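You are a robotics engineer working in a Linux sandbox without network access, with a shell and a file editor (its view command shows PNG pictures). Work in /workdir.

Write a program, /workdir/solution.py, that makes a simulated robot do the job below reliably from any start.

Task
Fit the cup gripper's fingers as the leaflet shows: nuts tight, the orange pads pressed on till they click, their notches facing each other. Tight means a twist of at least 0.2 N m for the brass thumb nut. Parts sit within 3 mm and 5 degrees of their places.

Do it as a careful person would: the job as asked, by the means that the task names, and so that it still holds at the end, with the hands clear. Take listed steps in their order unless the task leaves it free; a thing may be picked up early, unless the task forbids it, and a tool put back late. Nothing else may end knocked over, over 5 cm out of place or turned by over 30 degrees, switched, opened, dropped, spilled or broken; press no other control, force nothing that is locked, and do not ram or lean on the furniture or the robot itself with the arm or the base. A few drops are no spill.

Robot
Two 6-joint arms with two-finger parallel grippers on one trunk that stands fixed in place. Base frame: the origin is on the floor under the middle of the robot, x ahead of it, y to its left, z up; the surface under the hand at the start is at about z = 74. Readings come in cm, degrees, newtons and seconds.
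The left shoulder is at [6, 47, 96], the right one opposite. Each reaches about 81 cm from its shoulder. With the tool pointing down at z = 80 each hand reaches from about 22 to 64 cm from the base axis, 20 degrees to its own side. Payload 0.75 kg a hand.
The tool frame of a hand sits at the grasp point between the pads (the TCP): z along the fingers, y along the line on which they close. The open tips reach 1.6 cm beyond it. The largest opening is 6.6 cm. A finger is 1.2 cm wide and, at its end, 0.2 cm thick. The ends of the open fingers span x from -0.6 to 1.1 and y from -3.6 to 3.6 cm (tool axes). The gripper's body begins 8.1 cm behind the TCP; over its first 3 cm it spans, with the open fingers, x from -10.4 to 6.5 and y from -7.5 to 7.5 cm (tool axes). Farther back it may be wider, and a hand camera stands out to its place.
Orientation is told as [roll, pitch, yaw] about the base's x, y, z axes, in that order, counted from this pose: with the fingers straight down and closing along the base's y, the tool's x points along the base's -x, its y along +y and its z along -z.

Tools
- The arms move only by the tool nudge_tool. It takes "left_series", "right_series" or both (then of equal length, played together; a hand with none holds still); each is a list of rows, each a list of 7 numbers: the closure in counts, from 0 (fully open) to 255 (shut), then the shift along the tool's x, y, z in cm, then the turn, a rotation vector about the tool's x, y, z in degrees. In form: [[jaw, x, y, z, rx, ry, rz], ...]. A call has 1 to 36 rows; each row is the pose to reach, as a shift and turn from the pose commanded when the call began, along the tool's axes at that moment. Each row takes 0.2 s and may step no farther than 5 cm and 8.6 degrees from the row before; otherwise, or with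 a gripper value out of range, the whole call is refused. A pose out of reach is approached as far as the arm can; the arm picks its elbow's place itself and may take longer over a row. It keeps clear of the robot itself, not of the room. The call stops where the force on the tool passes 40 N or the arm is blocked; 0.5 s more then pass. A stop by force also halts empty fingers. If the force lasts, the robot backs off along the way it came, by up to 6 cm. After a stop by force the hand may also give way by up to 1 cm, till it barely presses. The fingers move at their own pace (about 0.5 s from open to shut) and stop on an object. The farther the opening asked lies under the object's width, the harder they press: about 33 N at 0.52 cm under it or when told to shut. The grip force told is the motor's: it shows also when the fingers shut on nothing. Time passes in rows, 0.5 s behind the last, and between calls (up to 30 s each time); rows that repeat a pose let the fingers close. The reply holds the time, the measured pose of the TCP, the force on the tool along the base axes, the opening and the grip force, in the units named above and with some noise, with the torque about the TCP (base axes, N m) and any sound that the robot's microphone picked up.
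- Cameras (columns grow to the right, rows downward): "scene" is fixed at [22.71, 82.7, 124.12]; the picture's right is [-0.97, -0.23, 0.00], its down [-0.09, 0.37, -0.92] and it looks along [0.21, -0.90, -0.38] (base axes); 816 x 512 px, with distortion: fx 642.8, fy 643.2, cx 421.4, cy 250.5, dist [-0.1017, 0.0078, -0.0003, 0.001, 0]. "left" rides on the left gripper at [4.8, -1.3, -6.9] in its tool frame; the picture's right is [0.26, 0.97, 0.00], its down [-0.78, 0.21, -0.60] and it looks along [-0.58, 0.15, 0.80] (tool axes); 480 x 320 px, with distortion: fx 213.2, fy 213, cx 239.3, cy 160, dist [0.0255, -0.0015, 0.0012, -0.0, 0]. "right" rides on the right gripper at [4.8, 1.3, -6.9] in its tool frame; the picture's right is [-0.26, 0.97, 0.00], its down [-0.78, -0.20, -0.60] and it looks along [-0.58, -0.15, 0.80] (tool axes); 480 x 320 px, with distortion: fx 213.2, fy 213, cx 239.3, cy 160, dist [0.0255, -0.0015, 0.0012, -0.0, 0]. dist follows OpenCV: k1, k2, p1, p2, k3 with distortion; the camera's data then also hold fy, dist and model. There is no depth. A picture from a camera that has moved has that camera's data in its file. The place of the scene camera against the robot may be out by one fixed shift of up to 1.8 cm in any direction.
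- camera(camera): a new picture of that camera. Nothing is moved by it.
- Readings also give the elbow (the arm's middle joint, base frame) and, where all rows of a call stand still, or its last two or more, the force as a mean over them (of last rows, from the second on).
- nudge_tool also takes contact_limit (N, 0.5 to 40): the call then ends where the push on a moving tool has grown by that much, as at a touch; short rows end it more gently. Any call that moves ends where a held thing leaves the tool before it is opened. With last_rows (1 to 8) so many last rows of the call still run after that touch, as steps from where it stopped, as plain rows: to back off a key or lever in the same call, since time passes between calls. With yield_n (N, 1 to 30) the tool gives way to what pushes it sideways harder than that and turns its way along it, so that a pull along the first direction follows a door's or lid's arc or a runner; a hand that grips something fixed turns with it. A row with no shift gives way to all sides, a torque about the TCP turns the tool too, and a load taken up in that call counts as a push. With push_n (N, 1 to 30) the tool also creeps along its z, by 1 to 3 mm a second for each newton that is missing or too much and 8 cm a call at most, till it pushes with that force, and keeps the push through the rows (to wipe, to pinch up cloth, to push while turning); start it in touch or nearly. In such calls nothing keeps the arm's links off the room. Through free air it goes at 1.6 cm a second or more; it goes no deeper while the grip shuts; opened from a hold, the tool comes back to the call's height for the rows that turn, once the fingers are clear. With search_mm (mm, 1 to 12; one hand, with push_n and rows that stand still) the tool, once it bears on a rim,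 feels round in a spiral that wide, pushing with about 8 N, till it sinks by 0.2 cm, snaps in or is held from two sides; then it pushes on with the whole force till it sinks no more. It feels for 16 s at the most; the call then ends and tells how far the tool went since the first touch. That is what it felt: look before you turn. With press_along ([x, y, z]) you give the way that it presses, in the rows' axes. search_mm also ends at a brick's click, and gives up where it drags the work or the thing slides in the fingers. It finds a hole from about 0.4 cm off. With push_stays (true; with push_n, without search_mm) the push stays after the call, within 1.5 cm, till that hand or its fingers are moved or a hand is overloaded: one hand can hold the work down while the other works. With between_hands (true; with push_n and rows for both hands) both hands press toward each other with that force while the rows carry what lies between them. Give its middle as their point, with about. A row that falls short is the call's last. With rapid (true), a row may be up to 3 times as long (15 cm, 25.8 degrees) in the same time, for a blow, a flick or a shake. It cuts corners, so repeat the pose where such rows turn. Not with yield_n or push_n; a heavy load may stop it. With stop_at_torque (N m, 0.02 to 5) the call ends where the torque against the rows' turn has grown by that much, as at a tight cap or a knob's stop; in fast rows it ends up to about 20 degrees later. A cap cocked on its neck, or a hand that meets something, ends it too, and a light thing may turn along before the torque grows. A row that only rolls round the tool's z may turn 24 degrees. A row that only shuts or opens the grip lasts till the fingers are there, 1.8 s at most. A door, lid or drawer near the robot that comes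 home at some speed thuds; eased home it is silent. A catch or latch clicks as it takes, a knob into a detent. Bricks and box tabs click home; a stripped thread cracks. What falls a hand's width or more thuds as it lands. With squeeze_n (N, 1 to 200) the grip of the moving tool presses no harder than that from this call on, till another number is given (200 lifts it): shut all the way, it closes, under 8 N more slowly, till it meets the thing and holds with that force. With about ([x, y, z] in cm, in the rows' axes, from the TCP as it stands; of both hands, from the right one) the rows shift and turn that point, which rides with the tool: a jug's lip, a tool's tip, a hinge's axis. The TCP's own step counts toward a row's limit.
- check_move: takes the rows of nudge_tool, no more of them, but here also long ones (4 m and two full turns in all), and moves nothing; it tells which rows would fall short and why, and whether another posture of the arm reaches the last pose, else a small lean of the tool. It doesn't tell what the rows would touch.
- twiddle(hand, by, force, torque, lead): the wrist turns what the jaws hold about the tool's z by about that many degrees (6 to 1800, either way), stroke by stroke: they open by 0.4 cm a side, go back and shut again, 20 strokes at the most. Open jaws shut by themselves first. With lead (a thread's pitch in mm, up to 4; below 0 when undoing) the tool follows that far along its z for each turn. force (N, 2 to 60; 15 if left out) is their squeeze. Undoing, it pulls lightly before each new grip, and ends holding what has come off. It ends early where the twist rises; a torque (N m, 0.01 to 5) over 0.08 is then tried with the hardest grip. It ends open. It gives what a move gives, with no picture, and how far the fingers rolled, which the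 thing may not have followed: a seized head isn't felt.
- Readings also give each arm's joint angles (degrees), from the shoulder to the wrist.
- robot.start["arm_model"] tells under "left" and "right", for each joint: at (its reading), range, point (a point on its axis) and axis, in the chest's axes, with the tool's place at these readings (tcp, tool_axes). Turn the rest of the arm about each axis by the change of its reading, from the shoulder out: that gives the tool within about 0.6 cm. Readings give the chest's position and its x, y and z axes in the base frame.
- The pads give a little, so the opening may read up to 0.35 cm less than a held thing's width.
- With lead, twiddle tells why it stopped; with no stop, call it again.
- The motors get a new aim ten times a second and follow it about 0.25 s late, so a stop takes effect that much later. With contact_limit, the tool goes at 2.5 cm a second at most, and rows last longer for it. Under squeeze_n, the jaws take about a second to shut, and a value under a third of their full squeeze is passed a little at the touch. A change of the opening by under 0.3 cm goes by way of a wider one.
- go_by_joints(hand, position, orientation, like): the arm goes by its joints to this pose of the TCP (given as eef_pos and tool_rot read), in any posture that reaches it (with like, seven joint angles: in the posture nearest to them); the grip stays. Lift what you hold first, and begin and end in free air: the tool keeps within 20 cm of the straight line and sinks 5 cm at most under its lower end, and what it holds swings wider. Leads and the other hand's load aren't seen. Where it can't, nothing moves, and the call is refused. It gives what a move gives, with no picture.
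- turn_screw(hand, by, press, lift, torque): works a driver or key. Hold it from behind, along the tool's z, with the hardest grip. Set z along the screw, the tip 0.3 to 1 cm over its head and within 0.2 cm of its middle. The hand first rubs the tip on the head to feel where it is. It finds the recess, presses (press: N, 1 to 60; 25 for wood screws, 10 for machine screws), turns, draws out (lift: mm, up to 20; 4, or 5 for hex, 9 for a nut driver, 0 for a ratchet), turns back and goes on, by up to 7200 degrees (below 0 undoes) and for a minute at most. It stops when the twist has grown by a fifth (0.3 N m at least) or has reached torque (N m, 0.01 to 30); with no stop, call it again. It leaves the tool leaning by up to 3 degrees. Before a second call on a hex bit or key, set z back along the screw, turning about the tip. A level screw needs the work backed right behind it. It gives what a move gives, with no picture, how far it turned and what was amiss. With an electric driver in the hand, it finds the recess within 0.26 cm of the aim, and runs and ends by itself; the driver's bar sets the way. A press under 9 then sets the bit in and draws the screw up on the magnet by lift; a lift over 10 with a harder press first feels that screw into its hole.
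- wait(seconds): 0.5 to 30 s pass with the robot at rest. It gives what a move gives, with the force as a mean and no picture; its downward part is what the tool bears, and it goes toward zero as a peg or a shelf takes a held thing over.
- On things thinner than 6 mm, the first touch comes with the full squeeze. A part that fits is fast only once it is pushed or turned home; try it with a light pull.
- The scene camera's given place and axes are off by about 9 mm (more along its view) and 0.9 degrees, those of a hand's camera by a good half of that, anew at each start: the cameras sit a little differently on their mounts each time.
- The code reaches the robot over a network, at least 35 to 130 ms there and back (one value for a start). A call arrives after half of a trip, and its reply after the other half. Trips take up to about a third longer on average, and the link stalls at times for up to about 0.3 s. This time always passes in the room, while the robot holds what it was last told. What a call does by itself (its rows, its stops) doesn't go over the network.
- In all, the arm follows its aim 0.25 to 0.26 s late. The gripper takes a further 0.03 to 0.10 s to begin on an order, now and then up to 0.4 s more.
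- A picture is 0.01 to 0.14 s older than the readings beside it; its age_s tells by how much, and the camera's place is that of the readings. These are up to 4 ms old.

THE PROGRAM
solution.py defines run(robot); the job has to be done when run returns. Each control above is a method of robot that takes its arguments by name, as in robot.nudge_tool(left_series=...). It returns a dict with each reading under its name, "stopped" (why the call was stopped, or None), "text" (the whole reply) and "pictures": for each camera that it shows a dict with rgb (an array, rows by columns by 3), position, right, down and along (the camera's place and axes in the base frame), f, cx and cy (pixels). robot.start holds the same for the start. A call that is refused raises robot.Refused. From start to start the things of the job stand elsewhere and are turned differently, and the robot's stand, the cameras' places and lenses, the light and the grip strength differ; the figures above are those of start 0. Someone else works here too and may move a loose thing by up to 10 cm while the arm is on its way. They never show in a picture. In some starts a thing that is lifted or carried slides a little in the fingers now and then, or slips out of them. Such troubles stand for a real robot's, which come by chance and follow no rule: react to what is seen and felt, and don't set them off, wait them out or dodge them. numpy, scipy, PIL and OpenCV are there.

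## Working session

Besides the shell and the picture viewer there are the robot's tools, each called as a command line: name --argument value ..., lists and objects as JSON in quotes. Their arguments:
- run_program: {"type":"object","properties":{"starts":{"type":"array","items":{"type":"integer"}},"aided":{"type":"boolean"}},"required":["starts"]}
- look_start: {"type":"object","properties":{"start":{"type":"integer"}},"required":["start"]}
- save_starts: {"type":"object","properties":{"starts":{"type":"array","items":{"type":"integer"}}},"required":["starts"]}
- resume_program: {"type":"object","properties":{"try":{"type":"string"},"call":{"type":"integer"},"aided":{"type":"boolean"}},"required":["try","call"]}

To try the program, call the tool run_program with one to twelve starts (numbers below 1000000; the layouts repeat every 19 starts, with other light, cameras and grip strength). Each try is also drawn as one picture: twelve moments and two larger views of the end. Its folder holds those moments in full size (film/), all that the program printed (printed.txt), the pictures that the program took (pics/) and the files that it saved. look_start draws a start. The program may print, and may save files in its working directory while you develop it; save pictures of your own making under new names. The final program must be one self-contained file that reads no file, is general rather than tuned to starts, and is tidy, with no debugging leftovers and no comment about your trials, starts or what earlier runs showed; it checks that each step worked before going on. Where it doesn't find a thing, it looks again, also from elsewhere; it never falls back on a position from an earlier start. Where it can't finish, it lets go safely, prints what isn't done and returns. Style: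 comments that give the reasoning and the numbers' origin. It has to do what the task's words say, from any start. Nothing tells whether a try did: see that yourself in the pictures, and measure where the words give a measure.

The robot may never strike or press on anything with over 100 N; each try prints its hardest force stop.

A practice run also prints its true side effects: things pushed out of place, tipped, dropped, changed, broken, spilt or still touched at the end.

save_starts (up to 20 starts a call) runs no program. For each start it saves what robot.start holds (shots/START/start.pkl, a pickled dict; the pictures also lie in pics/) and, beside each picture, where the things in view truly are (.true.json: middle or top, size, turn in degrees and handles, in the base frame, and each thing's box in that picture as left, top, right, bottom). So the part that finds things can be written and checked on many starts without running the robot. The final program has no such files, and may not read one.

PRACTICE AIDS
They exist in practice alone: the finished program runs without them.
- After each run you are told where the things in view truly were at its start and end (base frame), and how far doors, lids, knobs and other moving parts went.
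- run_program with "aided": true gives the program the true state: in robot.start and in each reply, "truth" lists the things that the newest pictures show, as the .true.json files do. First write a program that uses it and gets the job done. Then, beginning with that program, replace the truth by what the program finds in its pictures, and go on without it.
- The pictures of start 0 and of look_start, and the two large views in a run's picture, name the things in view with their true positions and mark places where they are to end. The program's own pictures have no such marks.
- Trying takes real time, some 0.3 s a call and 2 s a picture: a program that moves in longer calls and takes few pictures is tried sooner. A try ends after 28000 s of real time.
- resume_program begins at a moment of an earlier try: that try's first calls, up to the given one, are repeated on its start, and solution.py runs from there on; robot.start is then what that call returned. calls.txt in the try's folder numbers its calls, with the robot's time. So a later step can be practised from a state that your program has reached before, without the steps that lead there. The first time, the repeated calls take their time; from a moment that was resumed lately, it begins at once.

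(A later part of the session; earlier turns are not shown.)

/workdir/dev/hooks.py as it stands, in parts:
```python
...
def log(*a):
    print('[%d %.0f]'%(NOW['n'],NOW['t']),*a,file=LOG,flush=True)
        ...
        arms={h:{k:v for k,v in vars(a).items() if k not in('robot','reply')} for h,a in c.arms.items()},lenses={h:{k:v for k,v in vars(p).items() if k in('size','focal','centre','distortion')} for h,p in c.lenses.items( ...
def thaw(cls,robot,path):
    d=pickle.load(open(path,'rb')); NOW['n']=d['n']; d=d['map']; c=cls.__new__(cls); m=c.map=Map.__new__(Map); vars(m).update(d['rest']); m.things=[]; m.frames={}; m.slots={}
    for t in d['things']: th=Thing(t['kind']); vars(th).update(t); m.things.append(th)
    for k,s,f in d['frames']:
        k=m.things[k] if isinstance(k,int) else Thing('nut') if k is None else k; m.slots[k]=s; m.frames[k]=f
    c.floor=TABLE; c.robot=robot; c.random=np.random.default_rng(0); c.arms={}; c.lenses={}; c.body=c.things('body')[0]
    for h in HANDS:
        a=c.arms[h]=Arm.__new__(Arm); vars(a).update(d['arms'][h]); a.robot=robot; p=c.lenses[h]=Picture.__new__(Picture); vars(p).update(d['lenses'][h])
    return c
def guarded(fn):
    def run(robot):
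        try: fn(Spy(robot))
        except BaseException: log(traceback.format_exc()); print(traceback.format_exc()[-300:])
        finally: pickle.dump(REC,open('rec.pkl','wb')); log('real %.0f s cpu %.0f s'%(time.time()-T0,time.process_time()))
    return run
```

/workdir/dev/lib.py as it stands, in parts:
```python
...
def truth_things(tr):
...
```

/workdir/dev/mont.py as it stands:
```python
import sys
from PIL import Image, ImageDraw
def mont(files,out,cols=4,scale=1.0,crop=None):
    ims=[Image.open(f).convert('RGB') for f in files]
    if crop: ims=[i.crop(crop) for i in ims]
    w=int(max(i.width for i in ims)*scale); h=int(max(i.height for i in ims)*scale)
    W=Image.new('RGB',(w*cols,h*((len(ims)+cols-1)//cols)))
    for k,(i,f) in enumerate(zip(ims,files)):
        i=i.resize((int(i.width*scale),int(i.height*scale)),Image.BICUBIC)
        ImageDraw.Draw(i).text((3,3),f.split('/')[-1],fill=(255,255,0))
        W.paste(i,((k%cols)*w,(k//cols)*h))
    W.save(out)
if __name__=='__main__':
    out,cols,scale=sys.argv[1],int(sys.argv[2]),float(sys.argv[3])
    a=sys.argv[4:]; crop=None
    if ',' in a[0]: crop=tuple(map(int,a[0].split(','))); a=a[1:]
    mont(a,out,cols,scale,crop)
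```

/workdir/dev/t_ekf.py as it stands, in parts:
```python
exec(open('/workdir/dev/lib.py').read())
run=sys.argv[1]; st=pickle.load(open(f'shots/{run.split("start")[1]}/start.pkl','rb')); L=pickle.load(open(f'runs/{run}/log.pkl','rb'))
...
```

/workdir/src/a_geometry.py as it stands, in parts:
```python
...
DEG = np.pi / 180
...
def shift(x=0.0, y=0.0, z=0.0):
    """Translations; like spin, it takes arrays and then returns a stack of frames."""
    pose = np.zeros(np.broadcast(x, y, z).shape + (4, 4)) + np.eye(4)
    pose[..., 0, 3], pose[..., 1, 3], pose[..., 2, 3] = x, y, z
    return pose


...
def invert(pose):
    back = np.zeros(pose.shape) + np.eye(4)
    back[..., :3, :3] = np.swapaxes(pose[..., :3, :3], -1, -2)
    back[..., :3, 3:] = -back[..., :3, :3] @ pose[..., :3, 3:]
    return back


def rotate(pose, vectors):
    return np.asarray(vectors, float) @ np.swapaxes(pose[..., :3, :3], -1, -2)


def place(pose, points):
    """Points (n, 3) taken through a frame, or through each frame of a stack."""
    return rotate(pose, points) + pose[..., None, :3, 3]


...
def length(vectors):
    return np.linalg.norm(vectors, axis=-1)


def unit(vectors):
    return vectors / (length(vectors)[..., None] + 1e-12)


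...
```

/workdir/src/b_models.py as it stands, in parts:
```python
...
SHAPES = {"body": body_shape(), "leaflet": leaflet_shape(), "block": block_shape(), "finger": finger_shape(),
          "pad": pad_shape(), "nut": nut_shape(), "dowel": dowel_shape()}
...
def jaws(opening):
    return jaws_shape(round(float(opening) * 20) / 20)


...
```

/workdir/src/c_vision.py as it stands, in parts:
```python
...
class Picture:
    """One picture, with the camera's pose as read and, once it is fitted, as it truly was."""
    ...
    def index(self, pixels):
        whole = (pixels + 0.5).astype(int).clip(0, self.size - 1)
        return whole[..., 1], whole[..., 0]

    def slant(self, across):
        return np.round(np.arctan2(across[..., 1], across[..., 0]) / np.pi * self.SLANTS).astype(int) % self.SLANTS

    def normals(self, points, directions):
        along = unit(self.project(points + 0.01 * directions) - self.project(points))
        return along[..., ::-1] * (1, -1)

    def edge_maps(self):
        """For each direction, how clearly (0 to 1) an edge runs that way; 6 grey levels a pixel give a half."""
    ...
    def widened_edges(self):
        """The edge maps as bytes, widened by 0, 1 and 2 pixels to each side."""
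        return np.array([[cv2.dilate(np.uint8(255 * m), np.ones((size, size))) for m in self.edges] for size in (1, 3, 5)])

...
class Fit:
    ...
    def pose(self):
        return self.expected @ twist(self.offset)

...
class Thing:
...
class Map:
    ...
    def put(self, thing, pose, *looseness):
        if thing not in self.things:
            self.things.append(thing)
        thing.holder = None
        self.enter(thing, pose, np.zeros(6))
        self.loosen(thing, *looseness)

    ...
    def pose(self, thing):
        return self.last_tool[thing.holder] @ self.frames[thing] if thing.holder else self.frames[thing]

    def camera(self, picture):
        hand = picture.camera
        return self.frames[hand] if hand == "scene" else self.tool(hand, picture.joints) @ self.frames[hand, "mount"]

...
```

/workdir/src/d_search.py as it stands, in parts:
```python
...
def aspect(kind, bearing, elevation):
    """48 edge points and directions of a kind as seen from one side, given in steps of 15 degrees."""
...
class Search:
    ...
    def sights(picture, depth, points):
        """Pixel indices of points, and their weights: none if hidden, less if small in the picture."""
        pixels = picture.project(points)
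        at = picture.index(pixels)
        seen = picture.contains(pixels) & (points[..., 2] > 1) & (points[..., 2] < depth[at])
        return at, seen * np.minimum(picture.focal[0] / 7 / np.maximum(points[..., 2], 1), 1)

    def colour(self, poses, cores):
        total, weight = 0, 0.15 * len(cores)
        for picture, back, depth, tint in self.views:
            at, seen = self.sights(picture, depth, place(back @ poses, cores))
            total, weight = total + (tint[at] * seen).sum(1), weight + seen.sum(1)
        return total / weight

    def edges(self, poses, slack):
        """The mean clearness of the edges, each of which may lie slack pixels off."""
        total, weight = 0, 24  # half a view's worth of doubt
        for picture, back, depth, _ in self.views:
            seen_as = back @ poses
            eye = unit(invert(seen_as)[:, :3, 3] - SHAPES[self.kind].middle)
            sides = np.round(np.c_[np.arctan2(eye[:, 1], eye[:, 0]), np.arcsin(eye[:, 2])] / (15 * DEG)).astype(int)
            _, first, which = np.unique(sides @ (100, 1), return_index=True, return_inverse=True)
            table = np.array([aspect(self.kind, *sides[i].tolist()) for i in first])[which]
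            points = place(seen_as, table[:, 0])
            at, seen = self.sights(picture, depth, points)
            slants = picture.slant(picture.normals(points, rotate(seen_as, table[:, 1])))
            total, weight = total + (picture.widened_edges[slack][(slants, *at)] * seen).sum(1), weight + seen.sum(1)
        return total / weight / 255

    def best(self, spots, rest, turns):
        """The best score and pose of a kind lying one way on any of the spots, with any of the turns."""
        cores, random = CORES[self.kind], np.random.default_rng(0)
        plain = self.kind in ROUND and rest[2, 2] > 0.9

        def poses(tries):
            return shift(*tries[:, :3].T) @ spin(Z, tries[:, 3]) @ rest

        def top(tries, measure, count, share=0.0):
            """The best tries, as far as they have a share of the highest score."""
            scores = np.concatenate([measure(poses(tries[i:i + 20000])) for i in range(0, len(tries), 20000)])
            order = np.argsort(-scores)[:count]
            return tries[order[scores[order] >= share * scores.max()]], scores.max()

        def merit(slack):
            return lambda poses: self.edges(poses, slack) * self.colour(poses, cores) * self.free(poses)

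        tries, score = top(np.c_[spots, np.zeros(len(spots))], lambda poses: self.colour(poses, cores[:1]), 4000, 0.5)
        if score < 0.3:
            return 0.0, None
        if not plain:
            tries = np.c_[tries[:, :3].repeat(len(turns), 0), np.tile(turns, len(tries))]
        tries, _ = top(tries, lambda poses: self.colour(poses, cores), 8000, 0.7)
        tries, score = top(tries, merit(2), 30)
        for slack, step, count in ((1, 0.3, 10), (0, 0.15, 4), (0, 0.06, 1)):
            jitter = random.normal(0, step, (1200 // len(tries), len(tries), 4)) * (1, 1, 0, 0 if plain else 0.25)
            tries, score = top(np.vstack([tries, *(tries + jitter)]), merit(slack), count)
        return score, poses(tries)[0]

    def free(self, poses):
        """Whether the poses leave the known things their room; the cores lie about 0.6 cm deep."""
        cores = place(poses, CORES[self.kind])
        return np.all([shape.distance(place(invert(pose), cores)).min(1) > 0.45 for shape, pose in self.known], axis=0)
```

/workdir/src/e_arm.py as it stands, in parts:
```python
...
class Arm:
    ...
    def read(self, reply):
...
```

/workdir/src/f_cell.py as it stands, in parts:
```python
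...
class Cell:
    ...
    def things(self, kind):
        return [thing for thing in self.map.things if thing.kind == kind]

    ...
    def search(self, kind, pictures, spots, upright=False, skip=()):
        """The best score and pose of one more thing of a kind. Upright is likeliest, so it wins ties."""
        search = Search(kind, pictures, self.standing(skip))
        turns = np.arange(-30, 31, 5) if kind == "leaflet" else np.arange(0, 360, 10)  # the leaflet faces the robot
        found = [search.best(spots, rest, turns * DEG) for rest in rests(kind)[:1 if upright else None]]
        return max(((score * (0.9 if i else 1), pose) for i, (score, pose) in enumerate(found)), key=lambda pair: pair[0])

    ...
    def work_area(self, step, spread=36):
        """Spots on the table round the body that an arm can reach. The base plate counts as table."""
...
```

run_program --starts '[10,11,12,13,14,15,16,17,18]' --aided true

```text
start 10: the program ran to its end; ended at 45 s after 30 calls; force stops 0; side effects: none; picture: runs/010_start10/film.png
truly, at the start (base frame, cm): steel dowel middle [45.6, 6.7, 76.2], turned 158.0 degrees; gripper finger middle [28.0, 5.4, 78.0], turned -97.0 degrees; steel dowel middle [37.9, 18.0, 76.2], turned -31.0 degrees; gripper finger middle [37.9, 6.8, 78.0], turned 93.0 degrees; brass thumb nut middle [35.1, -24.4, 74.8], turned -2.0 degrees; finger pad middle [42.4, -20.3, 75.5], turned -110.0 degrees; brass thumb nut middle [29.0, -21.7, 74.8], turned 131.0 degrees; finger pad middle [55.5, 22.7, 75.5], turned -103.0 degrees; leaflet middle [68.9, -19.2, 87.3], turned -92.0 degrees; dowel block middle [46.8, 14.5, 75.1], turned -90.0 degrees; scrap tray middle [46.3, -63.0, 75.6], turned -90.0 degrees
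truly, at the end (base frame, cm): steel dowel middle [45.6, 6.7, 76.2], turned 158.0 degrees; gripper finger middle [28.0, 5.4, 78.0], turned -97.0 degrees; steel dowel middle [37.9, 18.0, 76.2], turned -31.0 degrees; gripper finger middle [37.9, 6.8, 78.0], turned 93.0 degrees; brass thumb nut middle [35.1, -24.4, 74.8], turned -2.0 degrees; finger pad middle [42.4, -20.3, 75.5], turned -110.0 degrees; brass thumb nut middle [29.0, -21.7, 74.8], turned 131.0 degrees; finger pad middle [55.5, 22.7, 75.5], turned -103.0 degrees

start 11: the program ran to its end; ended at 53 s after 32 calls; force stops 0; side effects: none; picture: runs/010_start11/film.png
truly, at the start (base frame, cm): steel dowel middle [59.4, -6.8, 76.2], turned -112.0 degrees; gripper finger middle [34.1, -18.6, 78.0], turned 2.0 degrees; steel dowel middle [28.5, 15.5, 76.2], turned 170.0 degrees; gripper finger middle [34.4, 0.8, 78.0], turned -56.0 degrees; brass thumb nut middle [36.8, -27.5, 74.8], turned 99.0 degrees; finger pad middle [30.2, -28.9, 75.5], turned 91.0 degrees; brass thumb nut middle [54.8, -27.4, 74.8], turned -143.0 degrees; finger pad middle [46.0, 20.8, 75.5], turned 4.0 degrees; dowel block middle [46.8, 9.5, 75.1], turned -90.0 degrees
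truly, at the end (base frame, cm): steel dowel middle [59.4, -6.8, 76.2], turned -112.0 degrees; gripper finger middle [34.1, -18.6, 78.0], turned 2.0 degrees; steel dowel middle [28.5, 15.5, 76.2], turned 170.0 degrees; gripper finger middle [34.4, 0.8, 78.0], turned -56.0 degrees; brass thumb nut middle [36.8, -27.5, 74.8], turned 99.0 degrees; finger pad middle [30.2, -28.9, 75.5], turned 91.0 degrees; brass thumb nut middle [54.8, -27.4, 74.8], turned -143.0 degrees; finger pad middle [46.0, 20.8, 75.5], turned 4.0 degrees

start 12: the program ran to its end; ended at 49 s after 30 calls; force stops 0; side effects: none; picture: runs/010_start12/film.png
truly, at the start (base frame, cm): steel dowel middle [37.6, 4.0, 74.6], turned 91.0 degrees; gripper finger middle [36.8, -21.1, 78.0], turned 101.0 degrees; steel dowel middle [35.5, 9.1, 76.2], turned 2.0 degrees; gripper finger middle [30.4, 17.5, 78.0], turned -98.0 degrees; brass thumb nut middle [25.6, 8.5, 74.8], turned -4.0 degrees; finger pad middle [29.8, -14.6, 75.5], turned -88.0 degrees; brass thumb nut middle [44.5, -26.0, 74.8], turned 174.0 degrees; finger pad middle [46.3, -12.1, 75.5], turned 29.0 degrees; dowel block middle [41.8, 24.5, 75.1], turned -90.0 degrees; leaflet middle [72.2, 5.7, 87.3], turned -90.0 degrees
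truly, at the end (base frame, cm): steel dowel middle [37.6, 4.0, 74.6], turned 91.0 degrees; gripper finger middle [36.8, -21.1, 78.0], turned 101.0 degrees; steel dowel middle [35.5, 9.1, 76.2], turned 2.0 degrees; gripper finger middle [30.4, 17.5, 78.0], turned -98.0 degrees; brass thumb nut middle [25.6, 8.5, 74.8], turned -4.0 degrees; finger pad middle [29.8, -14.6, 75.5], turned -88.0 degrees; brass thumb nut middle [44.5, -26.0, 74.8], turned 174.0 degrees; finger pad middle [46.3, -12.1, 75.5], turned 29.0 degrees; red coupler middle [44.4, 56.5, 74.9], turned 0.0 degrees

start 13: the program ran to its end; ended at 55 s after 33 calls; force stops 0; side effects: none; picture: runs/010_start13/film.png
truly, at the start (base frame, cm): steel dowel middle [54.0, 15.4, 76.2], turned 136.0 degrees; gripper finger middle [40.6, -33.0, 78.0], turned 147.0 degrees; steel dowel middle [26.0, 7.0, 76.2], turned -50.0 degrees; gripper finger middle [34.8, 9.3, 78.0], turned -156.0 degrees; brass thumb nut middle [34.5, -20.9, 74.8], turned -19.0 degrees; finger pad middle [35.6, -13.1, 75.5], turned -124.0 degrees; brass thumb nut middle [24.4, 11.8, 74.8], turned 88.0 degrees; finger pad middle [30.6, 25.3, 75.5], turned 7.0 degrees; dowel block middle [41.8, 19.5, 75.1], turned -90.0 degrees; leaflet middle [67.7, -12.7, 87.3], turned -95.0 degrees
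truly, at the end (base frame, cm): steel dowel middle [54.0, 15.4, 76.2], turned 136.0 degrees; gripper finger middle [40.6, -33.0, 78.0], turned 147.0 degrees; steel dowel middle [26.0, 7.0, 76.2], turned -50.0 degrees; gripper finger middle [34.8, 9.3, 78.0], turned -156.0 degrees; brass thumb nut middle [34.5, -20.9, 74.8], turned -19.0 degrees; finger pad middle [35.6, -13.1, 75.5], turned -124.0 degrees; brass thumb nut middle [24.4, 11.8, 74.8], turned 88.0 degrees; finger pad middle [30.6, 25.3, 75.5], turned 7.0 degrees; red coupler middle [44.4, 51.5, 74.9], turned 0.0 degrees; scrap tray middle [41.3, -58.0, 75.6], turned -90.0 degrees

start 14: the program ran to its end; ended at 50 s after 32 calls; force stops 0; side effects: none; picture: runs/010_start14/film.png
truly, at the start (base frame, cm): steel dowel middle [51.5, 19.9, 76.2], turned -21.0 degrees; gripper finger middle [44.6, -1.0, 78.0], turned 94.0 degrees; steel dowel middle [34.2, -3.9, 76.2], turned 18.0 degrees; gripper finger middle [33.9, -21.6, 78.0], turned -95.0 degrees; brass thumb nut middle [47.7, 7.7, 74.8], turned 135.0 degrees; finger pad middle [50.8, -35.4, 75.5], turned 102.0 degrees; brass thumb nut middle [43.0, -12.1, 74.8], turned 13.0 degrees; finger pad middle [40.2, 8.8, 75.5], turned -95.0 degrees; dowel block middle [51.8, 14.5, 75.1], turned -90.0 degrees
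truly, at the end (base frame, cm): steel dowel middle [51.5, 19.9, 76.2], turned -21.0 degrees; gripper finger middle [44.6, -1.0, 78.0], turned 94.0 degrees; steel dowel middle [34.2, -3.9, 76.2], turned 18.0 degrees; gripper finger middle [33.9, -21.6, 78.0], turned -95.0 degrees; brass thumb nut middle [47.7, 7.7, 74.8], turned 135.0 degrees; finger pad middle [50.8, -35.4, 75.5], turned 102.0 degrees; brass thumb nut middle [43.0, -12.1, 74.8], turned 13.0 degrees; finger pad middle [40.2, 8.8, 75.5], turned -95.0 degrees

start 15: the program ran to its end; ended at 45 s after 30 calls; force stops 0; side effects: none; picture: runs/010_start15/film.png
truly, at the start (base frame, cm): steel dowel middle [30.8, 23.6, 76.2], turned -49.0 degrees; gripper finger middle [35.5, -6.7, 78.0], turned 59.0 degrees; steel dowel middle [45.4, -5.1, 77.0], turned -5.0 degrees; gripper finger middle [38.6, 7.9, 78.0], turned -69.0 degrees; brass thumb nut middle [44.9, -21.4, 74.8], turned -149.0 degrees; finger pad middle [28.4, -26.2, 75.5], turned -133.0 degrees; brass thumb nut middle [46.5, -15.1, 74.8], turned 98.0 degrees; finger pad middle [52.2, 27.4, 75.5], turned -134.0 degrees; dowel block middle [46.8, 19.5, 75.1], turned -90.0 degrees; scrap tray middle [46.3, -58.0, 75.6], turned -90.0 degrees
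truly, at the end (base frame, cm): steel dowel middle [30.8, 23.6, 76.2], turned -49.0 degrees; gripper finger middle [35.5, -6.7, 78.0], turned 59.0 degrees; steel dowel middle [45.4, -5.1, 77.0], turned -5.0 degrees; gripper finger middle [38.6, 7.9, 78.0], turned -69.0 degrees; brass thumb nut middle [44.9, -21.4, 74.8], turned -149.0 degrees; finger pad middle [28.4, -26.2, 75.5], turned -133.0 degrees; brass thumb nut middle [46.5, -15.1, 74.8], turned 98.0 degrees; finger pad middle [52.2, 27.4, 75.5], turned -134.0 degrees

start 16: the program ran to its end; ended at 46 s after 32 calls; force stops 0; side effects: none; picture: runs/010_start16/film.png
truly, at the start (base frame, cm): steel dowel middle [40.4, 24.4, 76.2], turned 134.0 degrees; gripper finger middle [41.4, -9.3, 78.0], turned 13.0 degrees; steel dowel middle [41.1, 30.8, 76.2], turned 83.0 degrees; gripper finger middle [40.6, 14.7, 78.0], turned -124.0 degrees; brass thumb nut middle [56.4, -17.8, 74.8], turned -169.0 degrees; finger pad middle [40.6, -2.1, 75.5], turned 23.0 degrees; brass thumb nut middle [44.7, -19.9, 74.8], turned 23.0 degrees; finger pad middle [32.0, 1.1, 75.5], turned 48.0 degrees; dowel block middle [51.8, 24.5, 75.1], turned -90.0 degrees
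truly, at the end (base frame, cm): steel dowel middle [40.4, 24.4, 76.2], turned 134.0 degrees; gripper finger middle [41.4, -9.3, 78.0], turned 13.0 degrees; gripper finger middle [40.6, 14.7, 78.0], turned -124.0 degrees; brass thumb nut middle [56.4, -17.8, 74.8], turned -169.0 degrees; finger pad middle [40.6, -2.1, 75.5], turned 23.0 degrees; brass thumb nut middle [44.7, -19.9, 74.8], turned 23.0 degrees; finger pad middle [32.0, 1.1, 75.5], turned 48.0 degrees

start 17: the program ran to its end; ended at 44 s after 30 calls; force stops 0; side effects: none; picture: runs/010_start17/film.png
truly, at the start (base frame, cm): steel dowel middle [38.7, 6.1, 76.2], turned 154.0 degrees; gripper finger middle [28.5, -11.7, 78.0], turned 114.0 degrees; steel dowel middle [44.4, 28.2, 76.2], turned 72.0 degrees; gripper finger middle [26.9, 15.1, 78.0], turned -169.0 degrees; brass thumb nut middle [33.1, -1.3, 74.8], turned 179.0 degrees; finger pad middle [45.5, -26.3, 75.5], turned -66.0 degrees; brass thumb nut middle [25.8, -24.1, 74.8], turned -124.0 degrees; finger pad middle [58.7, 21.6, 75.5], turned -173.0 degrees; dowel block middle [41.8, 14.5, 75.1], turned -90.0 degrees; leaflet middle [70.1, -12.1, 87.3], turned -85.0 degrees
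truly, at the end (base frame, cm): steel dowel middle [38.7, 6.1, 76.2], turned 154.0 degrees; gripper finger middle [28.5, -11.7, 78.0], turned 114.0 degrees; steel dowel middle [44.4, 28.2, 76.2], turned 72.0 degrees; gripper finger middle [26.9, 15.1, 78.0], turned -169.0 degrees; brass thumb nut middle [33.1, -1.3, 74.8], turned 179.0 degrees; finger pad middle [45.5, -26.3, 75.5], turned -66.0 degrees; brass thumb nut middle [25.8, -24.1, 74.8], turned -124.0 degrees; finger pad middle [58.7, 21.6, 75.5], turned -173.0 degrees; red coupler middle [44.4, 46.5, 74.9], turned 0.0 degrees

start 18: the program ran to its end; ended at 55 s after 34 calls; force stops 0; side effects: none; picture: runs/010_start18/film.png
truly, at the start (base frame, cm): steel dowel middle [36.1, 12.3, 76.2], turned -112.0 degrees; gripper finger middle [44.0, 7.1, 78.0], turned -47.0 degrees; steel dowel middle [46.5, -4.2, 76.2], turned 125.0 degrees; gripper finger middle [63.7, 30.3, 78.0], turned 154.0 degrees; brass thumb nut middle [49.5, -20.1, 74.8], turned 10.0 degrees; finger pad middle [42.6, -9.1, 75.5], turned 130.0 degrees; brass thumb nut middle [38.2, -17.8, 74.8], turned -133.0 degrees; finger pad middle [32.4, -2.1, 75.5], turned -141.0 degrees; dowel block middle [51.8, 24.5, 75.1], turned -90.0 degrees
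truly, at the end (base frame, cm): steel dowel middle [36.1, 12.3, 76.2], turned -112.0 degrees; gripper finger middle [44.0, 7.1, 78.0], turned -47.0 degrees; steel dowel middle [46.5, -4.2, 76.2], turned 125.0 degrees; gripper finger middle [63.7, 30.3, 78.0], turned 154.0 degrees; brass thumb nut middle [49.5, -20.1, 74.8], turned 10.0 degrees; finger pad middle [42.6, -9.1, 75.5], turned 130.0 degrees; brass thumb nut middle [38.2, -17.8, 74.8], turned -133.0 degrees; finger pad middle [32.4, -2.1, 75.5], turned -141.0 degrees
```

```bash
cd /workdir && cat > dev/load.py <<'E'
exec(open('/workdir/dev/lib.py').read())
_h=open('/workdir/dev/hooks.py').read(); NOW={}
exec(_h[_h.index('def thaw'):_h.index('def guarded')])
def truth_of(s):
    out=[]
    for f in glob.glob(f'/workdir/shots/{s%19}/pics/*.true.json'):
        d=json.load(open(f)); d=d['things'] if isinstance(d,dict) else d
        for t in d:
            if not any(t['name']==o['name'] and t['centre']==o['centre'] for o in out): out.append(t)
    return out
def survey_of(s):
    d=glob.glob(f'/workdir/runs/0[01][09]_start{s}')[0]; c=thaw(Cell,None,sorted(glob.glob(d+'/state_*.pkl'))[0]); pics=[]
    for v in pickle.load(open(d+'/pics.pkl','rb')):
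        p=Picture.__new__(Picture); vars(p).update(v); p.rgb=np.float32(p.rgb)
        p.image=cv2.transform(p.rgb, np.array([[0.58, 0.58, 0.58], [-2.45, 3.5, -1.05], [0.7, 0, -0.7]])); p.edges=p.edge_maps()
        p.robot_parts=[] if p.camera=='scene' else [(jaws(6.6),invert(c.map.frames[p.camera,'mount']))]; p.pose=c.map.camera(p); pics.append(p)
    return c,pics
E
cat > dev/t_search.py <<'E'
exec(open('/workdir/dev/load.py').read())
for s in map(int,sys.argv[1:]):
    c,pics=survey_of(s); T=truth_things(truth_of(s)); spots=c.work_area(.5); out=[]; t0=time.process_time()
    B=[M for k,M in T if k=='body'][0]; err=c.map.pose(c.body)[:3,3]-B[:3,3]
    L=c.things('leaflet')[0]
    for kind in('block','finger','finger','pad','pad','nut','nut','dowel','dowel','dowel'):
        sc,M=c.search(kind,pics,spots,upright=kind!='dowel')
        if M is None: out.append(kind[0]+' none'); continue
        c.map.put(Thing(kind),M,.25,.03,.3*DEG,4*DEG); mid=lambda M:place(M,[SHAPES[kind].middle])[0]
        e=min(length(mid(M)-mid(N)) for k,N in T if k==kind); out.append('%s%.2f'%(kind[0],sc)+('' if e<1.0 else '(X%.0f,%.0f,%.1f)'%tuple(mid(M))))
    print(s,len(pics),err[:2].round(1),' '.join(out),'%.0fs'%(time.process_time()-t0),flush=True)
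E
head -c 600 shots/0/pics/000_scene.true.json; export OMP_NUM_THREADS=1 OPENBLAS_NUM_THREADS=1; (python3 dev/t_search.py $(seq 0 9) > /tmp/a.txt 2>&1 & python3 dev/t_search.py $(seq 10 18) > /tmp/b.txt 2>&1; wait); cat /tmp/a.txt /tmp/b.txt
```

```text
{"time_s": 0.0, "things": [{"name": "steel dowel", "centre": [56.5, 24.5, 76.2], "size": [1.2, 1.2, 4.4], "yaw": 107.0, "tilt": 0, "foot_top_z": [74.0, 78.4], "box": [257, 397, 271, 431]}, {"name": "gripper finger", "centre": [35.0, 27.6, 78.0], "size": [9.7, 3.2, 8.0], "yaw": 105.0, "tilt": 0, "foot_top_z": [74.0, 82.0], "box": [414, 394, 446, 506]}, {"name": "steel dowel", "centre": [28.2, 16.4, 76.2], "size": [1.2, 1.2, 4.4], "yaw": -146.0, "tilt": 0, "foot_top_z": [74.0, 78.4], "box": [496, 393, 507, 426]}, {"name": "gripper finger", "centre": [31.1, -4.3, 78.0], "size": [9.7, 3.2, 8.0], "0 10 [ 0.1 -0. ] b0.71 f0.60 f0.59 p0.61 p0.57 n0.55 n0.55 d0.40(X24,-30,74.6) d0.40(X24,-26,74.6) d0.41(X24,-22,74.6) 22s
1 10 [1.  0.2] b0.71(X43,35,75.1) f0.52(X35,-1,78.0) f0.47(X56,-4,78.0) p0.63(X29,3,75.5) p0.60(X44,-19,75.5) n0.55 n0.49 d0.43(X41,13,75.2) d0.35(X41,17,75.2) d0.36(X41,8,75.2) 23s
2 10 [0.1 0.1] b0.72 f0.53 f0.51 p0.66 p0.64 n0.52 n0.48 d0.50 d0.44(X40,-1,75.2) d0.39(X40,-5,75.2) 23s
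3 11 [0.2 0.2] b0.74 f0.52 f0.51 p0.68 p0.66 n0.50 n0.48 d0.41 d0.40(X24,-22,74.6) d0.41(X24,-13,74.6) 28s
4 10 [0.3 0.4] b0.75 f0.58 f0.54 p0.64 p0.63 n0.55 n0.55 d0.45(X46,9,75.2) d0.41(X24,-15,74.6) d0.41 22s
5 11 [0.6 0.4] b0.64 f0.49 f0.47 p0.64 p0.61 n0.52 n0.43 d0.36 d0.35 d0.34(X30,-2,74.6) 25s
6 10 [-0.3 -0.1] b0.74 f0.57 f0.51 p0.65 p0.65 n0.56 n0.53 d0.38 d0.35(X28,-25,74.6) d0.36(X28,-21,74.6) 23s
7 11 [0.  0.3] b0.72 f0.55 f0.48 p0.66 p0.66 n0.57 n0.49 d0.48(X50,3,75.2) d0.41(X50,-1,75.2) d0.41 26s
8 10 [-1.2 -7.5] b0.19(X48,-39,75.1) f0.43 f0.36 p0.54 p0.47 n0.29 n0.19 d0.36(X60,3,76.2) d0.35(X59,4,76.2) d0.27(X27,-27,76.2) 26s
9 9 [13.7 17. ] b0.15(X59,27,75.1) f0.11(X58,32,78.0) f0.19(X56,12,78.6) p0.07(X69,6,75.5) p0.09(X71,8,75.5) n0.14 n0.00(X42,-12,74.8) d0.24(X56,4,76.2) d0.24(X59,-17,76.2) d0.23(X59,-4,76.2) 21s
10 10 [ 0.4 -0. ] b0.75 f0.58 f0.58 p0.66 p0.67 n0.49 n0.44 d0.43 d0.35(X24,-16,74.6) d0.35 24s
11 11 [0.4 0.3] b0.75 f0.57 f0.58 p0.65 p0.64 n0.55 n0.50 d0.42(X46,-10,75.2) d0.42(X46,-15,75.2) d0.39 25s
12 10 [1.4 0.2] b0.24(X43,23,75.1) f0.27(X65,2,78.0) f0.24(X42,4,78.6) p0.27(X47,-12,75.5) p0.22(X31,-14,75.5) n0.24(X46,-26,74.8) n0.11(X26,7,74.8) d0.36(X42,-3,75.2) d0.31(X31,17,74.6) d0.30(X64,-7,74.6) 22s
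13 11 [ 0.6 -0.4] b0.67 f0.57 f0.54 p0.64 p0.63 n0.50 n0.47 d0.46(X41,-3,75.2) d0.36 d0.33(X41,-7,75.2) 26s
14 11 [ 0.9 -0.6] b0.69(X53,14,75.1) f0.53 f0.51(X45,-2,78.0) p0.65(X41,8,75.5) p0.59(X51,-36,75.5) n0.52 n0.48(X49,7,74.8) d0.43(X51,-8,75.2) d0.40(X53,19,76.2) d0.35(X30,13,74.6) 24s
15 10 [0.3 0.1] b0.69 f0.58 f0.58 p0.65 p0.63 n0.49 n0.47 d0.44 d0.40 d0.32(X46,-4,76.8) 23s
16 11 [-0.1 -0.1] b0.71 f0.54 f0.45 p0.52 p0.47 n0.40 n0.39 d0.40(X50,5,75.2) d0.39(X50,1,75.2) d0.33(X29,23,74.6) 25s
17 10 [-0.5  0.1] b0.72 f0.60 f0.57 p0.63 p0.60 n0.53 n0.50 d0.46(X40,-7,75.2) d0.45 d0.38(X40,-11,75.2) 25s
18 11 [-0.   0.2] b0.72 f0.56 f0.51 p0.64 p0.63 n0.52 n0.47 d0.36(X29,-22,74.6) d0.36(X29,-18,74.6) d0.34(X29,-14,74.6) 26s
```

```bash
cd /workdir && for d in 009_start8 009_start9 010_start12 009_start1; do echo == $d; grep -E "pic |body|leafl" runs/$d/log.txt | grep -v TRUE | cut -c1-120; done
```

```text
== 009_start8
[0 0]   pic scene 
[0 0]   pic left bo:295/0.11/29.1/6.7
[0 0]   pic right bo:374/0.28/23.0/2.7
[0 0]     body  [54.05 -4.46 80.65] [ 0.   0.  28.3] 
[0 0]     leaflet  [72.9  -3.44 87.4 ] [ 0.   0.  -5.5] 
[3 7]   pic left bo:155/0.23/50.8/5.8 le:109/1.00/16.9/3.3
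[5 9]   pic left bo:174/0.29/40.2/6.1 le:89/1.00/1.3/2.5
[7 12]   pic left bo:115/0.08/22.1/10.0 le:16/0.81/2.7/0.8
[9 14]   pic left ja:126/0.79/0.1/0.4 bo:13/0.46/18.6/7.7
[11 16]   pic left bo:128/0.22/24.8/3.7 le:22/0.86/1.4/2.1
[13 18]   pic left le:44/0.98/0.7/2.2
[15 22]   pic left bo:128/0.29/27.2/1.1 le:29/1.00/1.9/3.6
[17 24]   pic left le:73/0.88/0.9/0.8
[20 31]   pic right le:78/1.00/13.8/1.2
[22 34]   pic right le:73/1.00/4.7/2.6
[24 36]   pic right bo:362/0.06/14.3/13.4 le:17/1.00/1.4/1.1
[26 40]   pic right le:62/1.00/1.2/0.9
[28 43]   pic right bo:267/0.37/10.6/2.2 le:36/0.97/0.8/0.2
[30 47]   pic scene bo:536/0.29/22.4/11.0 le:183/0.99/15.3/1.8
[30 47]     body  [54.05 -4.46 80.65] [ 0.   0.  28.3] 
[30 47]     leaflet  [76.53 -3.72 87.42] [-0.   0.  -6.6] 
== 009_start9
[0 0]   pic scene 
[0 0]   pic left bo:288/0.42/18.8/5.2
[0 0]   pic right bo:156/0.20/31.5/4.3
[0 0]     body  [63.99 14.97 80.65] [   0.     0.  -112.2] 
[0 0]     leaflet  [84.6  1.2 87.4] [0.  0.  3.1] 
[3 8]   pic left le:42/0.93/15.3/2.9
[5 12]   pic left bo:251/0.18/41.6/12.7 le:114/0.94/15.6/4.6
[7 15]   pic left bo:157/0.36/21.4/3.3 le:20/1.00/5.2/2.9
[9 18]   pic left bo:282/0.35/21.3/6.2 le:37/0.19/4.0/2.6
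[11 20]   pic left bo:196/0.24/30.1/2.1 le:18/0.67/2.0/3.0
[13 22]   pic left bo:178/0.46/19.5/3.6
[15 25]   pic left bo:416/0.30/17.7/9.1 le:38/0.58/1.9/1.9
[17 28]   pic left bo:232/0.40/13.5/4.4
[20 35]   pic right bo:286/0.36/20.1/1.8 le:39/0.49/17.4/1.7
[22 37]   pic right bo:277/0.34/19.7/4.6 le:26/0.62/15.3/3.3
[24 41]   pic scene bo:348/0.36/27.8/5.9 le:202/0.29/14.1/2.8
[24 41]     body  [63.99 14.97 80.65] [   0.     0.  -112.2] 
[24 41]     leaflet  [88.6   0.23 87.41] [ 0.3 -0.  -3.9] 
== 010_start12
[0 0]   pic scene 
[0 0]   pic left bo:347/0.64/21.5/2.8
[0 0]   pic right bo:182/0.90/12.5/3.9
[0 0]     body  [46.1   3.12 80.65] [ 0.   0.  -0.3] 
[0 0]     leaflet  [71.23  5.87 87.4 ] [ 0.   0.  -0.1] 
[3 9]   pic left bo:539/0.61/2.0/5.3 le:121/0.82/7.3/3.6
[5 11]   pic left bo:606/0.33/1.3/2.0 le:71/0.92/1.6/4.0
[7 13]   pic left ja:142/0.77/0.2/0.2 bo:319/0.69/1.5/7.8 le:62/0.39/1.7/1.6
[9 15]   pic left bo:173/0.53/2.1/9.7
[11 18]   pic left bo:300/0.63/1.9/6.2 le:31/0.71/2.4/2.7
[13 21]   pic left bo:380/0.43/1.6/3.7
[15 25]   pic left bo:251/0.38/1.2/1.5 le:50/0.26/1.0/0.3
[17 28]   pic left bo:175/0.38/1.1/2.0 le:11/0.73/1.2/2.2
[20 35]   pic right bo:578/0.87/4.8/3.4 le:83/0.63/0.9/0.9
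[22 36]   pic right bo:523/0.81/1.0/1.0 le:88/0.28/0.7/0.3
[24 40]   pic right bo:92/0.70/1.2/0.2 le:21/0.71/1.2/0.2
[26 42]   pic right bo:343/0.83/1.0/0.9 le:29/1.00/0.5/0.9
[28 44]   pic right bo:126/0.93/0.7/1.4
[30 49]   pic scene bo:396/0.80/0.1/0.4 le:208/0.48/0.8/1.4
[30 49]     body  [46.69  3.19 80.65] [ 0.   0.  -0.6] 
[30 49]     leaflet  [73.1   2.52 87.35] [ 0.2 -0.2 -0.9] 
== 009_start1
[0 0]   pic scene 
[0 0]   pic left bo:237/0.76/19.7/2.5
[0 0]   pic right bo:204/0.84/13.8/1.6
[0 0]     body  [46.23 13.16 80.65] [  0.    0.  179.7] 
[0 0]     leaflet  [71.07 14.62 87.4 ] [0.  0.  1.2] 
[3 9]   pic left bo:442/0.80/5.7/1.2 le:71/0.66/7.1/2.3
[5 11]   pic left bo:469/0.72/1.2/2.2 le:107/0.62/0.7/1.7
[7 14]   pic left ja:124/0.60/0.2/0.3 bo:186/0.71/1.4/1.3 le:11/0.27/0.6/0.3
[9 16]   pic left ja:124/0.66/0.2/0.4 bo:141/0.72/0.7/0.8 le:8/0.25/0.7/0.9
[11 20]   pic left bo:305/0.81/0.9/1.1 le:40/0.40/1.3/1.5
[13 24]   pic left bo:413/0.78/1.0/2.0 le:25/0.60/0.8/0.6
[15 26]   pic left bo:423/0.74/0.7/1.9 le:37/0.35/0.9/0.5
[17 30]   pic left bo:251/0.75/0.6/1.2 le:55/0.89/0.4/0.7
[20 37]   pic right bo:373/0.86/3.1/2.2 le:125/0.98/0.9/2.5
[22 39]   pic right bo:472/0.85/1.2/1.2 le:83/1.00/0.4/1.8
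[24 44]   pic right bo:315/0.78/1.0/1.9 le:39/0.95/0.4/0.6
[26 46]   pic right bo:332/0.76/0.7/0.7 le:49/1.00/0.3/0.9
[28 48]   pic right bo:347/0.79/0.8/1.0 le:31/1.00/0.3/0.3
[30 52]   pic scene bo:479/0.84/0.1/0.1 le:220/0.67/0.5/1.7
[30 52]     body  [46.35 13.17 80.65] [   0.     0.  -179.9] 
[30 52]     leaflet  [70.82 14.84 87.4 ] [-0.2  0.5  1.1] 
```

```bash
cd /workdir && python3 - <<'E'
p='src/d_search.py'; s=open(p).read()
a=s.index("    def edges(self"); b=s.index("    def best(self")
s=s[:a]+'''    def edges(self, poses, slack):
        """The clearness of the edges, each of which may lie slack pixels off. It is the geometric
        mean over six stretches of the outline, so that one strong edge of something else won't do."""
        total, weight = 0, 0.5  # half a view's worth of doubt
        for picture, back, depth, _ in self.views:
            seen_as = back @ poses
            eye = unit(invert(seen_as)[:, :3, 3] - SHAPES[self.kind].middle)
            sides = np.round(np.c_[np.arctan2(eye[:, 1], eye[:, 0]), np.arcsin(eye[:, 2])] / (15 * DEG)).astype(int)
            _, first, which = np.unique(sides @ (100, 1), return_index=True, return_inverse=True)
            table = np.array([aspect(self.kind, *sides[i].tolist()) for i in first])[which]
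            points = place(seen_as, table[:, 0])
            at, seen = self.sights(picture, depth, points)
            clear = picture.widened_edges[slack][(picture.slant(picture.normals(points, rotate(seen_as, table[:, 1]))), *at)]
            sums, counts = ((v * seen).reshape(-1, 6, 8).sum(2) for v in (clear / 255, 1))
            merit = np.exp(np.log((sums + 0.2) / (counts + 1) + 0.02).mean(1))
            total, weight = total + merit * seen.mean(1), weight + seen.mean(1)
        return total / weight

'''+s[b:]
s=s.replace("self.colour(poses, cores), 8000, 0.7)","self.colour(poses, cores), 100000 // len(self.views), 0.7)")
open(p,'w').write(s)
p='dev/t_search.py'; s=open(p).read()
s=s.replace("e=min(length(mid(M)-mid(N))","e=min(length(mid(M)-mid(N)-err)")
open(p,'w').write(s)
E
export OMP_NUM_THREADS=1 OPENBLAS_NUM_THREADS=1; (python3 dev/t_search.py 0 1 2 3 4 5 6 7 > /tmp/a.txt 2>&1 & python3 dev/t_search.py 10 11 13 14 15 16 17 18 > /tmp/b.txt 2>&1; wait); cat /tmp/a.txt /tmp/b.txt
```

```text
0 10 [ 0.1 -0. ] b0.64 f0.54 f0.52 p0.55 p0.51 n0.50 n0.50 d0.31(X47,6,75.2) d0.36(X24,-31,74.6) d0.34(X24,-23,74.6) 34s
1 10 [1.  0.2] b0.63 f0.47 f0.43 p0.57 p0.53 n0.51 n0.44 d0.29(X41,16,75.2) d0.27(X41,14,76.8) d0.27(X41,7,75.2) 32s
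2 10 [0.1 0.1] b0.63 f0.47 f0.45 p0.60 p0.58 n0.48 n0.44 d0.44 d0.34(X40,-1,75.2) d0.32 33s
3 11 [0.2 0.2] b0.66 f0.47 f0.45 p0.60 p0.61 n0.44 n0.44 d0.37 d0.32(X24,-8,74.6) d0.33(X24,-19,74.6) 32s
4 10 [0.3 0.4] b0.67 f0.53 f0.49 p0.58 p0.56 n0.50 n0.49 d0.36 d0.34(X46,9,75.2) d0.34 30s
5 11 [0.6 0.4] b0.57 f0.45 f0.42 p0.56 p0.55 n0.47 n0.40 d0.33 d0.32 d0.28(X30,-11,74.6) 30s
6 10 [-0.3 -0.1] b0.65 f0.52 f0.47 p0.59 p0.59 n0.49 n0.49 d0.33 d0.32 d0.27(X50,8,75.2) 32s
7 11 [0.  0.3] b0.64 f0.51 f0.44 p0.60 p0.59 n0.51 n0.44 d0.37(X50,2,75.2) d0.37 d0.32(X29,-18,74.6) 35s
10 10 [ 0.4 -0. ] b0.68 f0.54 f0.52 p0.62 p0.59 n0.45 n0.39 d0.37 d0.32 d0.29(X46,-9,75.2) 33s
11 11 [0.4 0.3] b0.67 f0.53 f0.53 p0.58 p0.57 n0.49 n0.45 d0.34 d0.34(X46,-10,75.2) d0.31 34s
13 11 [ 0.6 -0.4] b0.60 f0.51 f0.50 p0.57 p0.57 n0.45 n0.41 d0.35(X41,-3,75.2) d0.33 d0.27 33s
14 11 [ 0.9 -0.6] b0.61 f0.49 f0.46 p0.59 p0.50 n0.47 n0.43 d0.36 d0.35(X51,-9,75.2) d0.30(X30,4,74.6) 34s
15 10 [0.3 0.1] b0.61 f0.53 f0.53 p0.55 p0.55 n0.44 n0.42 d0.38 d0.36 d0.27(X46,-4,76.8) 29s
16 11 [-0.1 -0.1] b0.61 f0.50 f0.41 p0.47 p0.42 n0.36 n0.35 d0.32(X50,5,75.2) d0.29 d0.28 28s
17 10 [-0.5  0.1] b0.64 f0.54 f0.52 p0.55 p0.55 n0.48 n0.45 d0.41 d0.35(X40,-7,75.2) d0.34 30s
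18 11 [-0.   0.2] b0.65 f0.47 f0.45 p0.58 p0.57 n0.47 n0.43 d0.30 d0.29 d0.28(X29,-18,74.6) 35s
```

```bash
cd /workdir && python3 - <<'E'
p='src/d_search.py'; s=open(p).read()
s=s.replace('''        def merit(slack):
            return lambda poses: self.edges(poses, slack) * self.colour(poses, cores) * self.free(poses)
''','''        def merit(slack, strict=True):
            def measure(poses):
                edges = self.edges(poses, slack)
                if strict and self.kind == "dowel":  # a strip that looks like a dowel goes on beyond its ends
                    edges -= 0.8 * np.maximum(*[self.edges(poses @ shift(z=way), slack) for way in (-4, 4)])
                return edges * self.colour(poses, cores) * self.free(poses)
            return measure
''')
s=s.replace("        tries, score = top(tries, merit(2), 30)\n","        tries, _ = top(tries, merit(2, strict=False), 1500)\n        tries, score = top(tries, merit(2), 30)\n")
s=s.replace("tries[order[scores[order] >= share * scores.max()]]","tries[order[scores[order] >= share * scores.max()] if share else order]")
open(p,'w').write(s)
E
export OMP_NUM_THREADS=1 OPENBLAS_NUM_THREADS=1; (python3 dev/t_search.py 0 1 2 3 4 5 6 7 > /tmp/a.txt 2>&1 & python3 dev/t_search.py 10 11 13 14 15 16 17 18 > /tmp/b.txt 2>&1; wait); cat /tmp/a.txt /tmp/b.txt | sed 's/b0.*n0... d/d/'
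```

```text
0 10 [ 0.1 -0. ] d0.29 d0.30 d0.18(X47,5,75.2) 51s
1 10 [1.  0.2] d0.17 d0.15(X43,8,75.2) d0.14 42s
2 10 [0.1 0.1] d0.31 d0.22 d0.13(X42,-7,75.2) 40s
3 11 [0.2 0.2] d0.30 d0.23 d0.18(X47,6,75.2) 46s
4 10 [0.3 0.4] d0.26 d0.25 d0.14(X48,3,75.2) 43s
5 11 [0.6 0.4] d0.23 d0.22 d0.12(X51,-14,76.8) 50s
6 10 [-0.3 -0.1] d0.24 d0.23 d0.11(X51,-2,75.2) 38s
7 11 [0.  0.3] d0.27 d0.17 d0.16(X50,-1,75.2) 45s
10 10 [ 0.4 -0. ] d0.23 d0.26 d0.15(X46,-9,76.8) 50s
11 11 [0.4 0.3] d0.25 d0.24 d0.13(X55,-10,76.8) 44s
13 11 [ 0.6 -0.4] d0.25 d0.17 d0.11(X45,4,76.8) 41s
14 11 [ 0.9 -0.6] d0.28 d0.22 d0.12(X53,-13,75.2) 43s
15 10 [0.3 0.1] d0.28 d0.27 d0.16(X46,-4,76.8) 43s
16 11 [-0.1 -0.1] d0.20 d0.20 d0.11(X51,7,75.2) 46s
17 10 [-0.5  0.1] d0.30 d0.25 d0.19(X44,27,76.2) 38s
18 11 [-0.   0.2] d0.22 d0.20 d0.11(X51,-2,75.2) 46s
```

```bash
cd /workdir && cat dev/t_ekf.py; ls runs/010_start12/pics | head -8; cat runs/010_start12/pics/003_left.json | head -c 600; python3 dev/mont.py /tmp/p.png 2 0.8 runs/010_start12/fit_000_left.jpg runs/010_start12/fit_00[357]_left.jpg
```

```text
exec(open('/workdir/dev/lib.py').read())
run=sys.argv[1]; st=pickle.load(open(f'shots/{run.split("start")[1]}/start.pkl','rb')); L=pickle.load(open(f'runs/{run}/log.pkl','rb'))
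m=Map(st); tr=truth_things([e for e in L if len(truth_things(e['truth']))>=10][0]['truth']); rng=np.random.default_rng(1); TR={}
for k,M in tr:
    t=Thing(k); TR[t]=M; m.put(t,shift(*rng.normal(0,.3,2))@M,.5,.03,.2*DEG,4*DEG)
ims=[]
for e in [dict(cam='scene',pic=st['pictures']['scene'])]+[dict(cam=h,pic=st['pictures'][h]) for h in('left','right')]+L:
    FITS.clear(); t0=time.time(); p=m.study(e['cam'],e['pic'],e.get(e['cam']+'_grip_width',6.6))
    print(len(ims),e['cam'][0],'%.1fs'%(time.time()-t0),' '.join('%s:%d/%.2f/%.1f/%.1f'%(f.kind[:2],f.count,f.match,f.blur,f.surprise) for f in FITS if f.match))
    ims.append(drawfits(p,FITS,2 if e['cam']!='scene' else 1.15,str(len(ims))))
for t in m.things: print(t.kind,m.pose(t)[:3,3]-TR[t][:3,3],np.sqrt(np.diag(m.spread)[m.slots[t]]))
for h in('left','right'): print(m.offsets[h]/DEG,untwist(invert(m.shoulders[h])@m.frames[h,'base'])*[1,1,1,57,57,57],untwist(invert(m.mounts[h])@m.frames[h,'mount'])*[1,1,1,57,57,57])
sheet([ims[int(i)] for i in sys.argv[2].split(',')],2)
000_left.json
000_left.png
000_right.json
000_right.png
000_scene.json
000_scene.png
004_left.json
004_left.pngcat: runs/010_start12/pics/003_left.json: No such file or directory
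```

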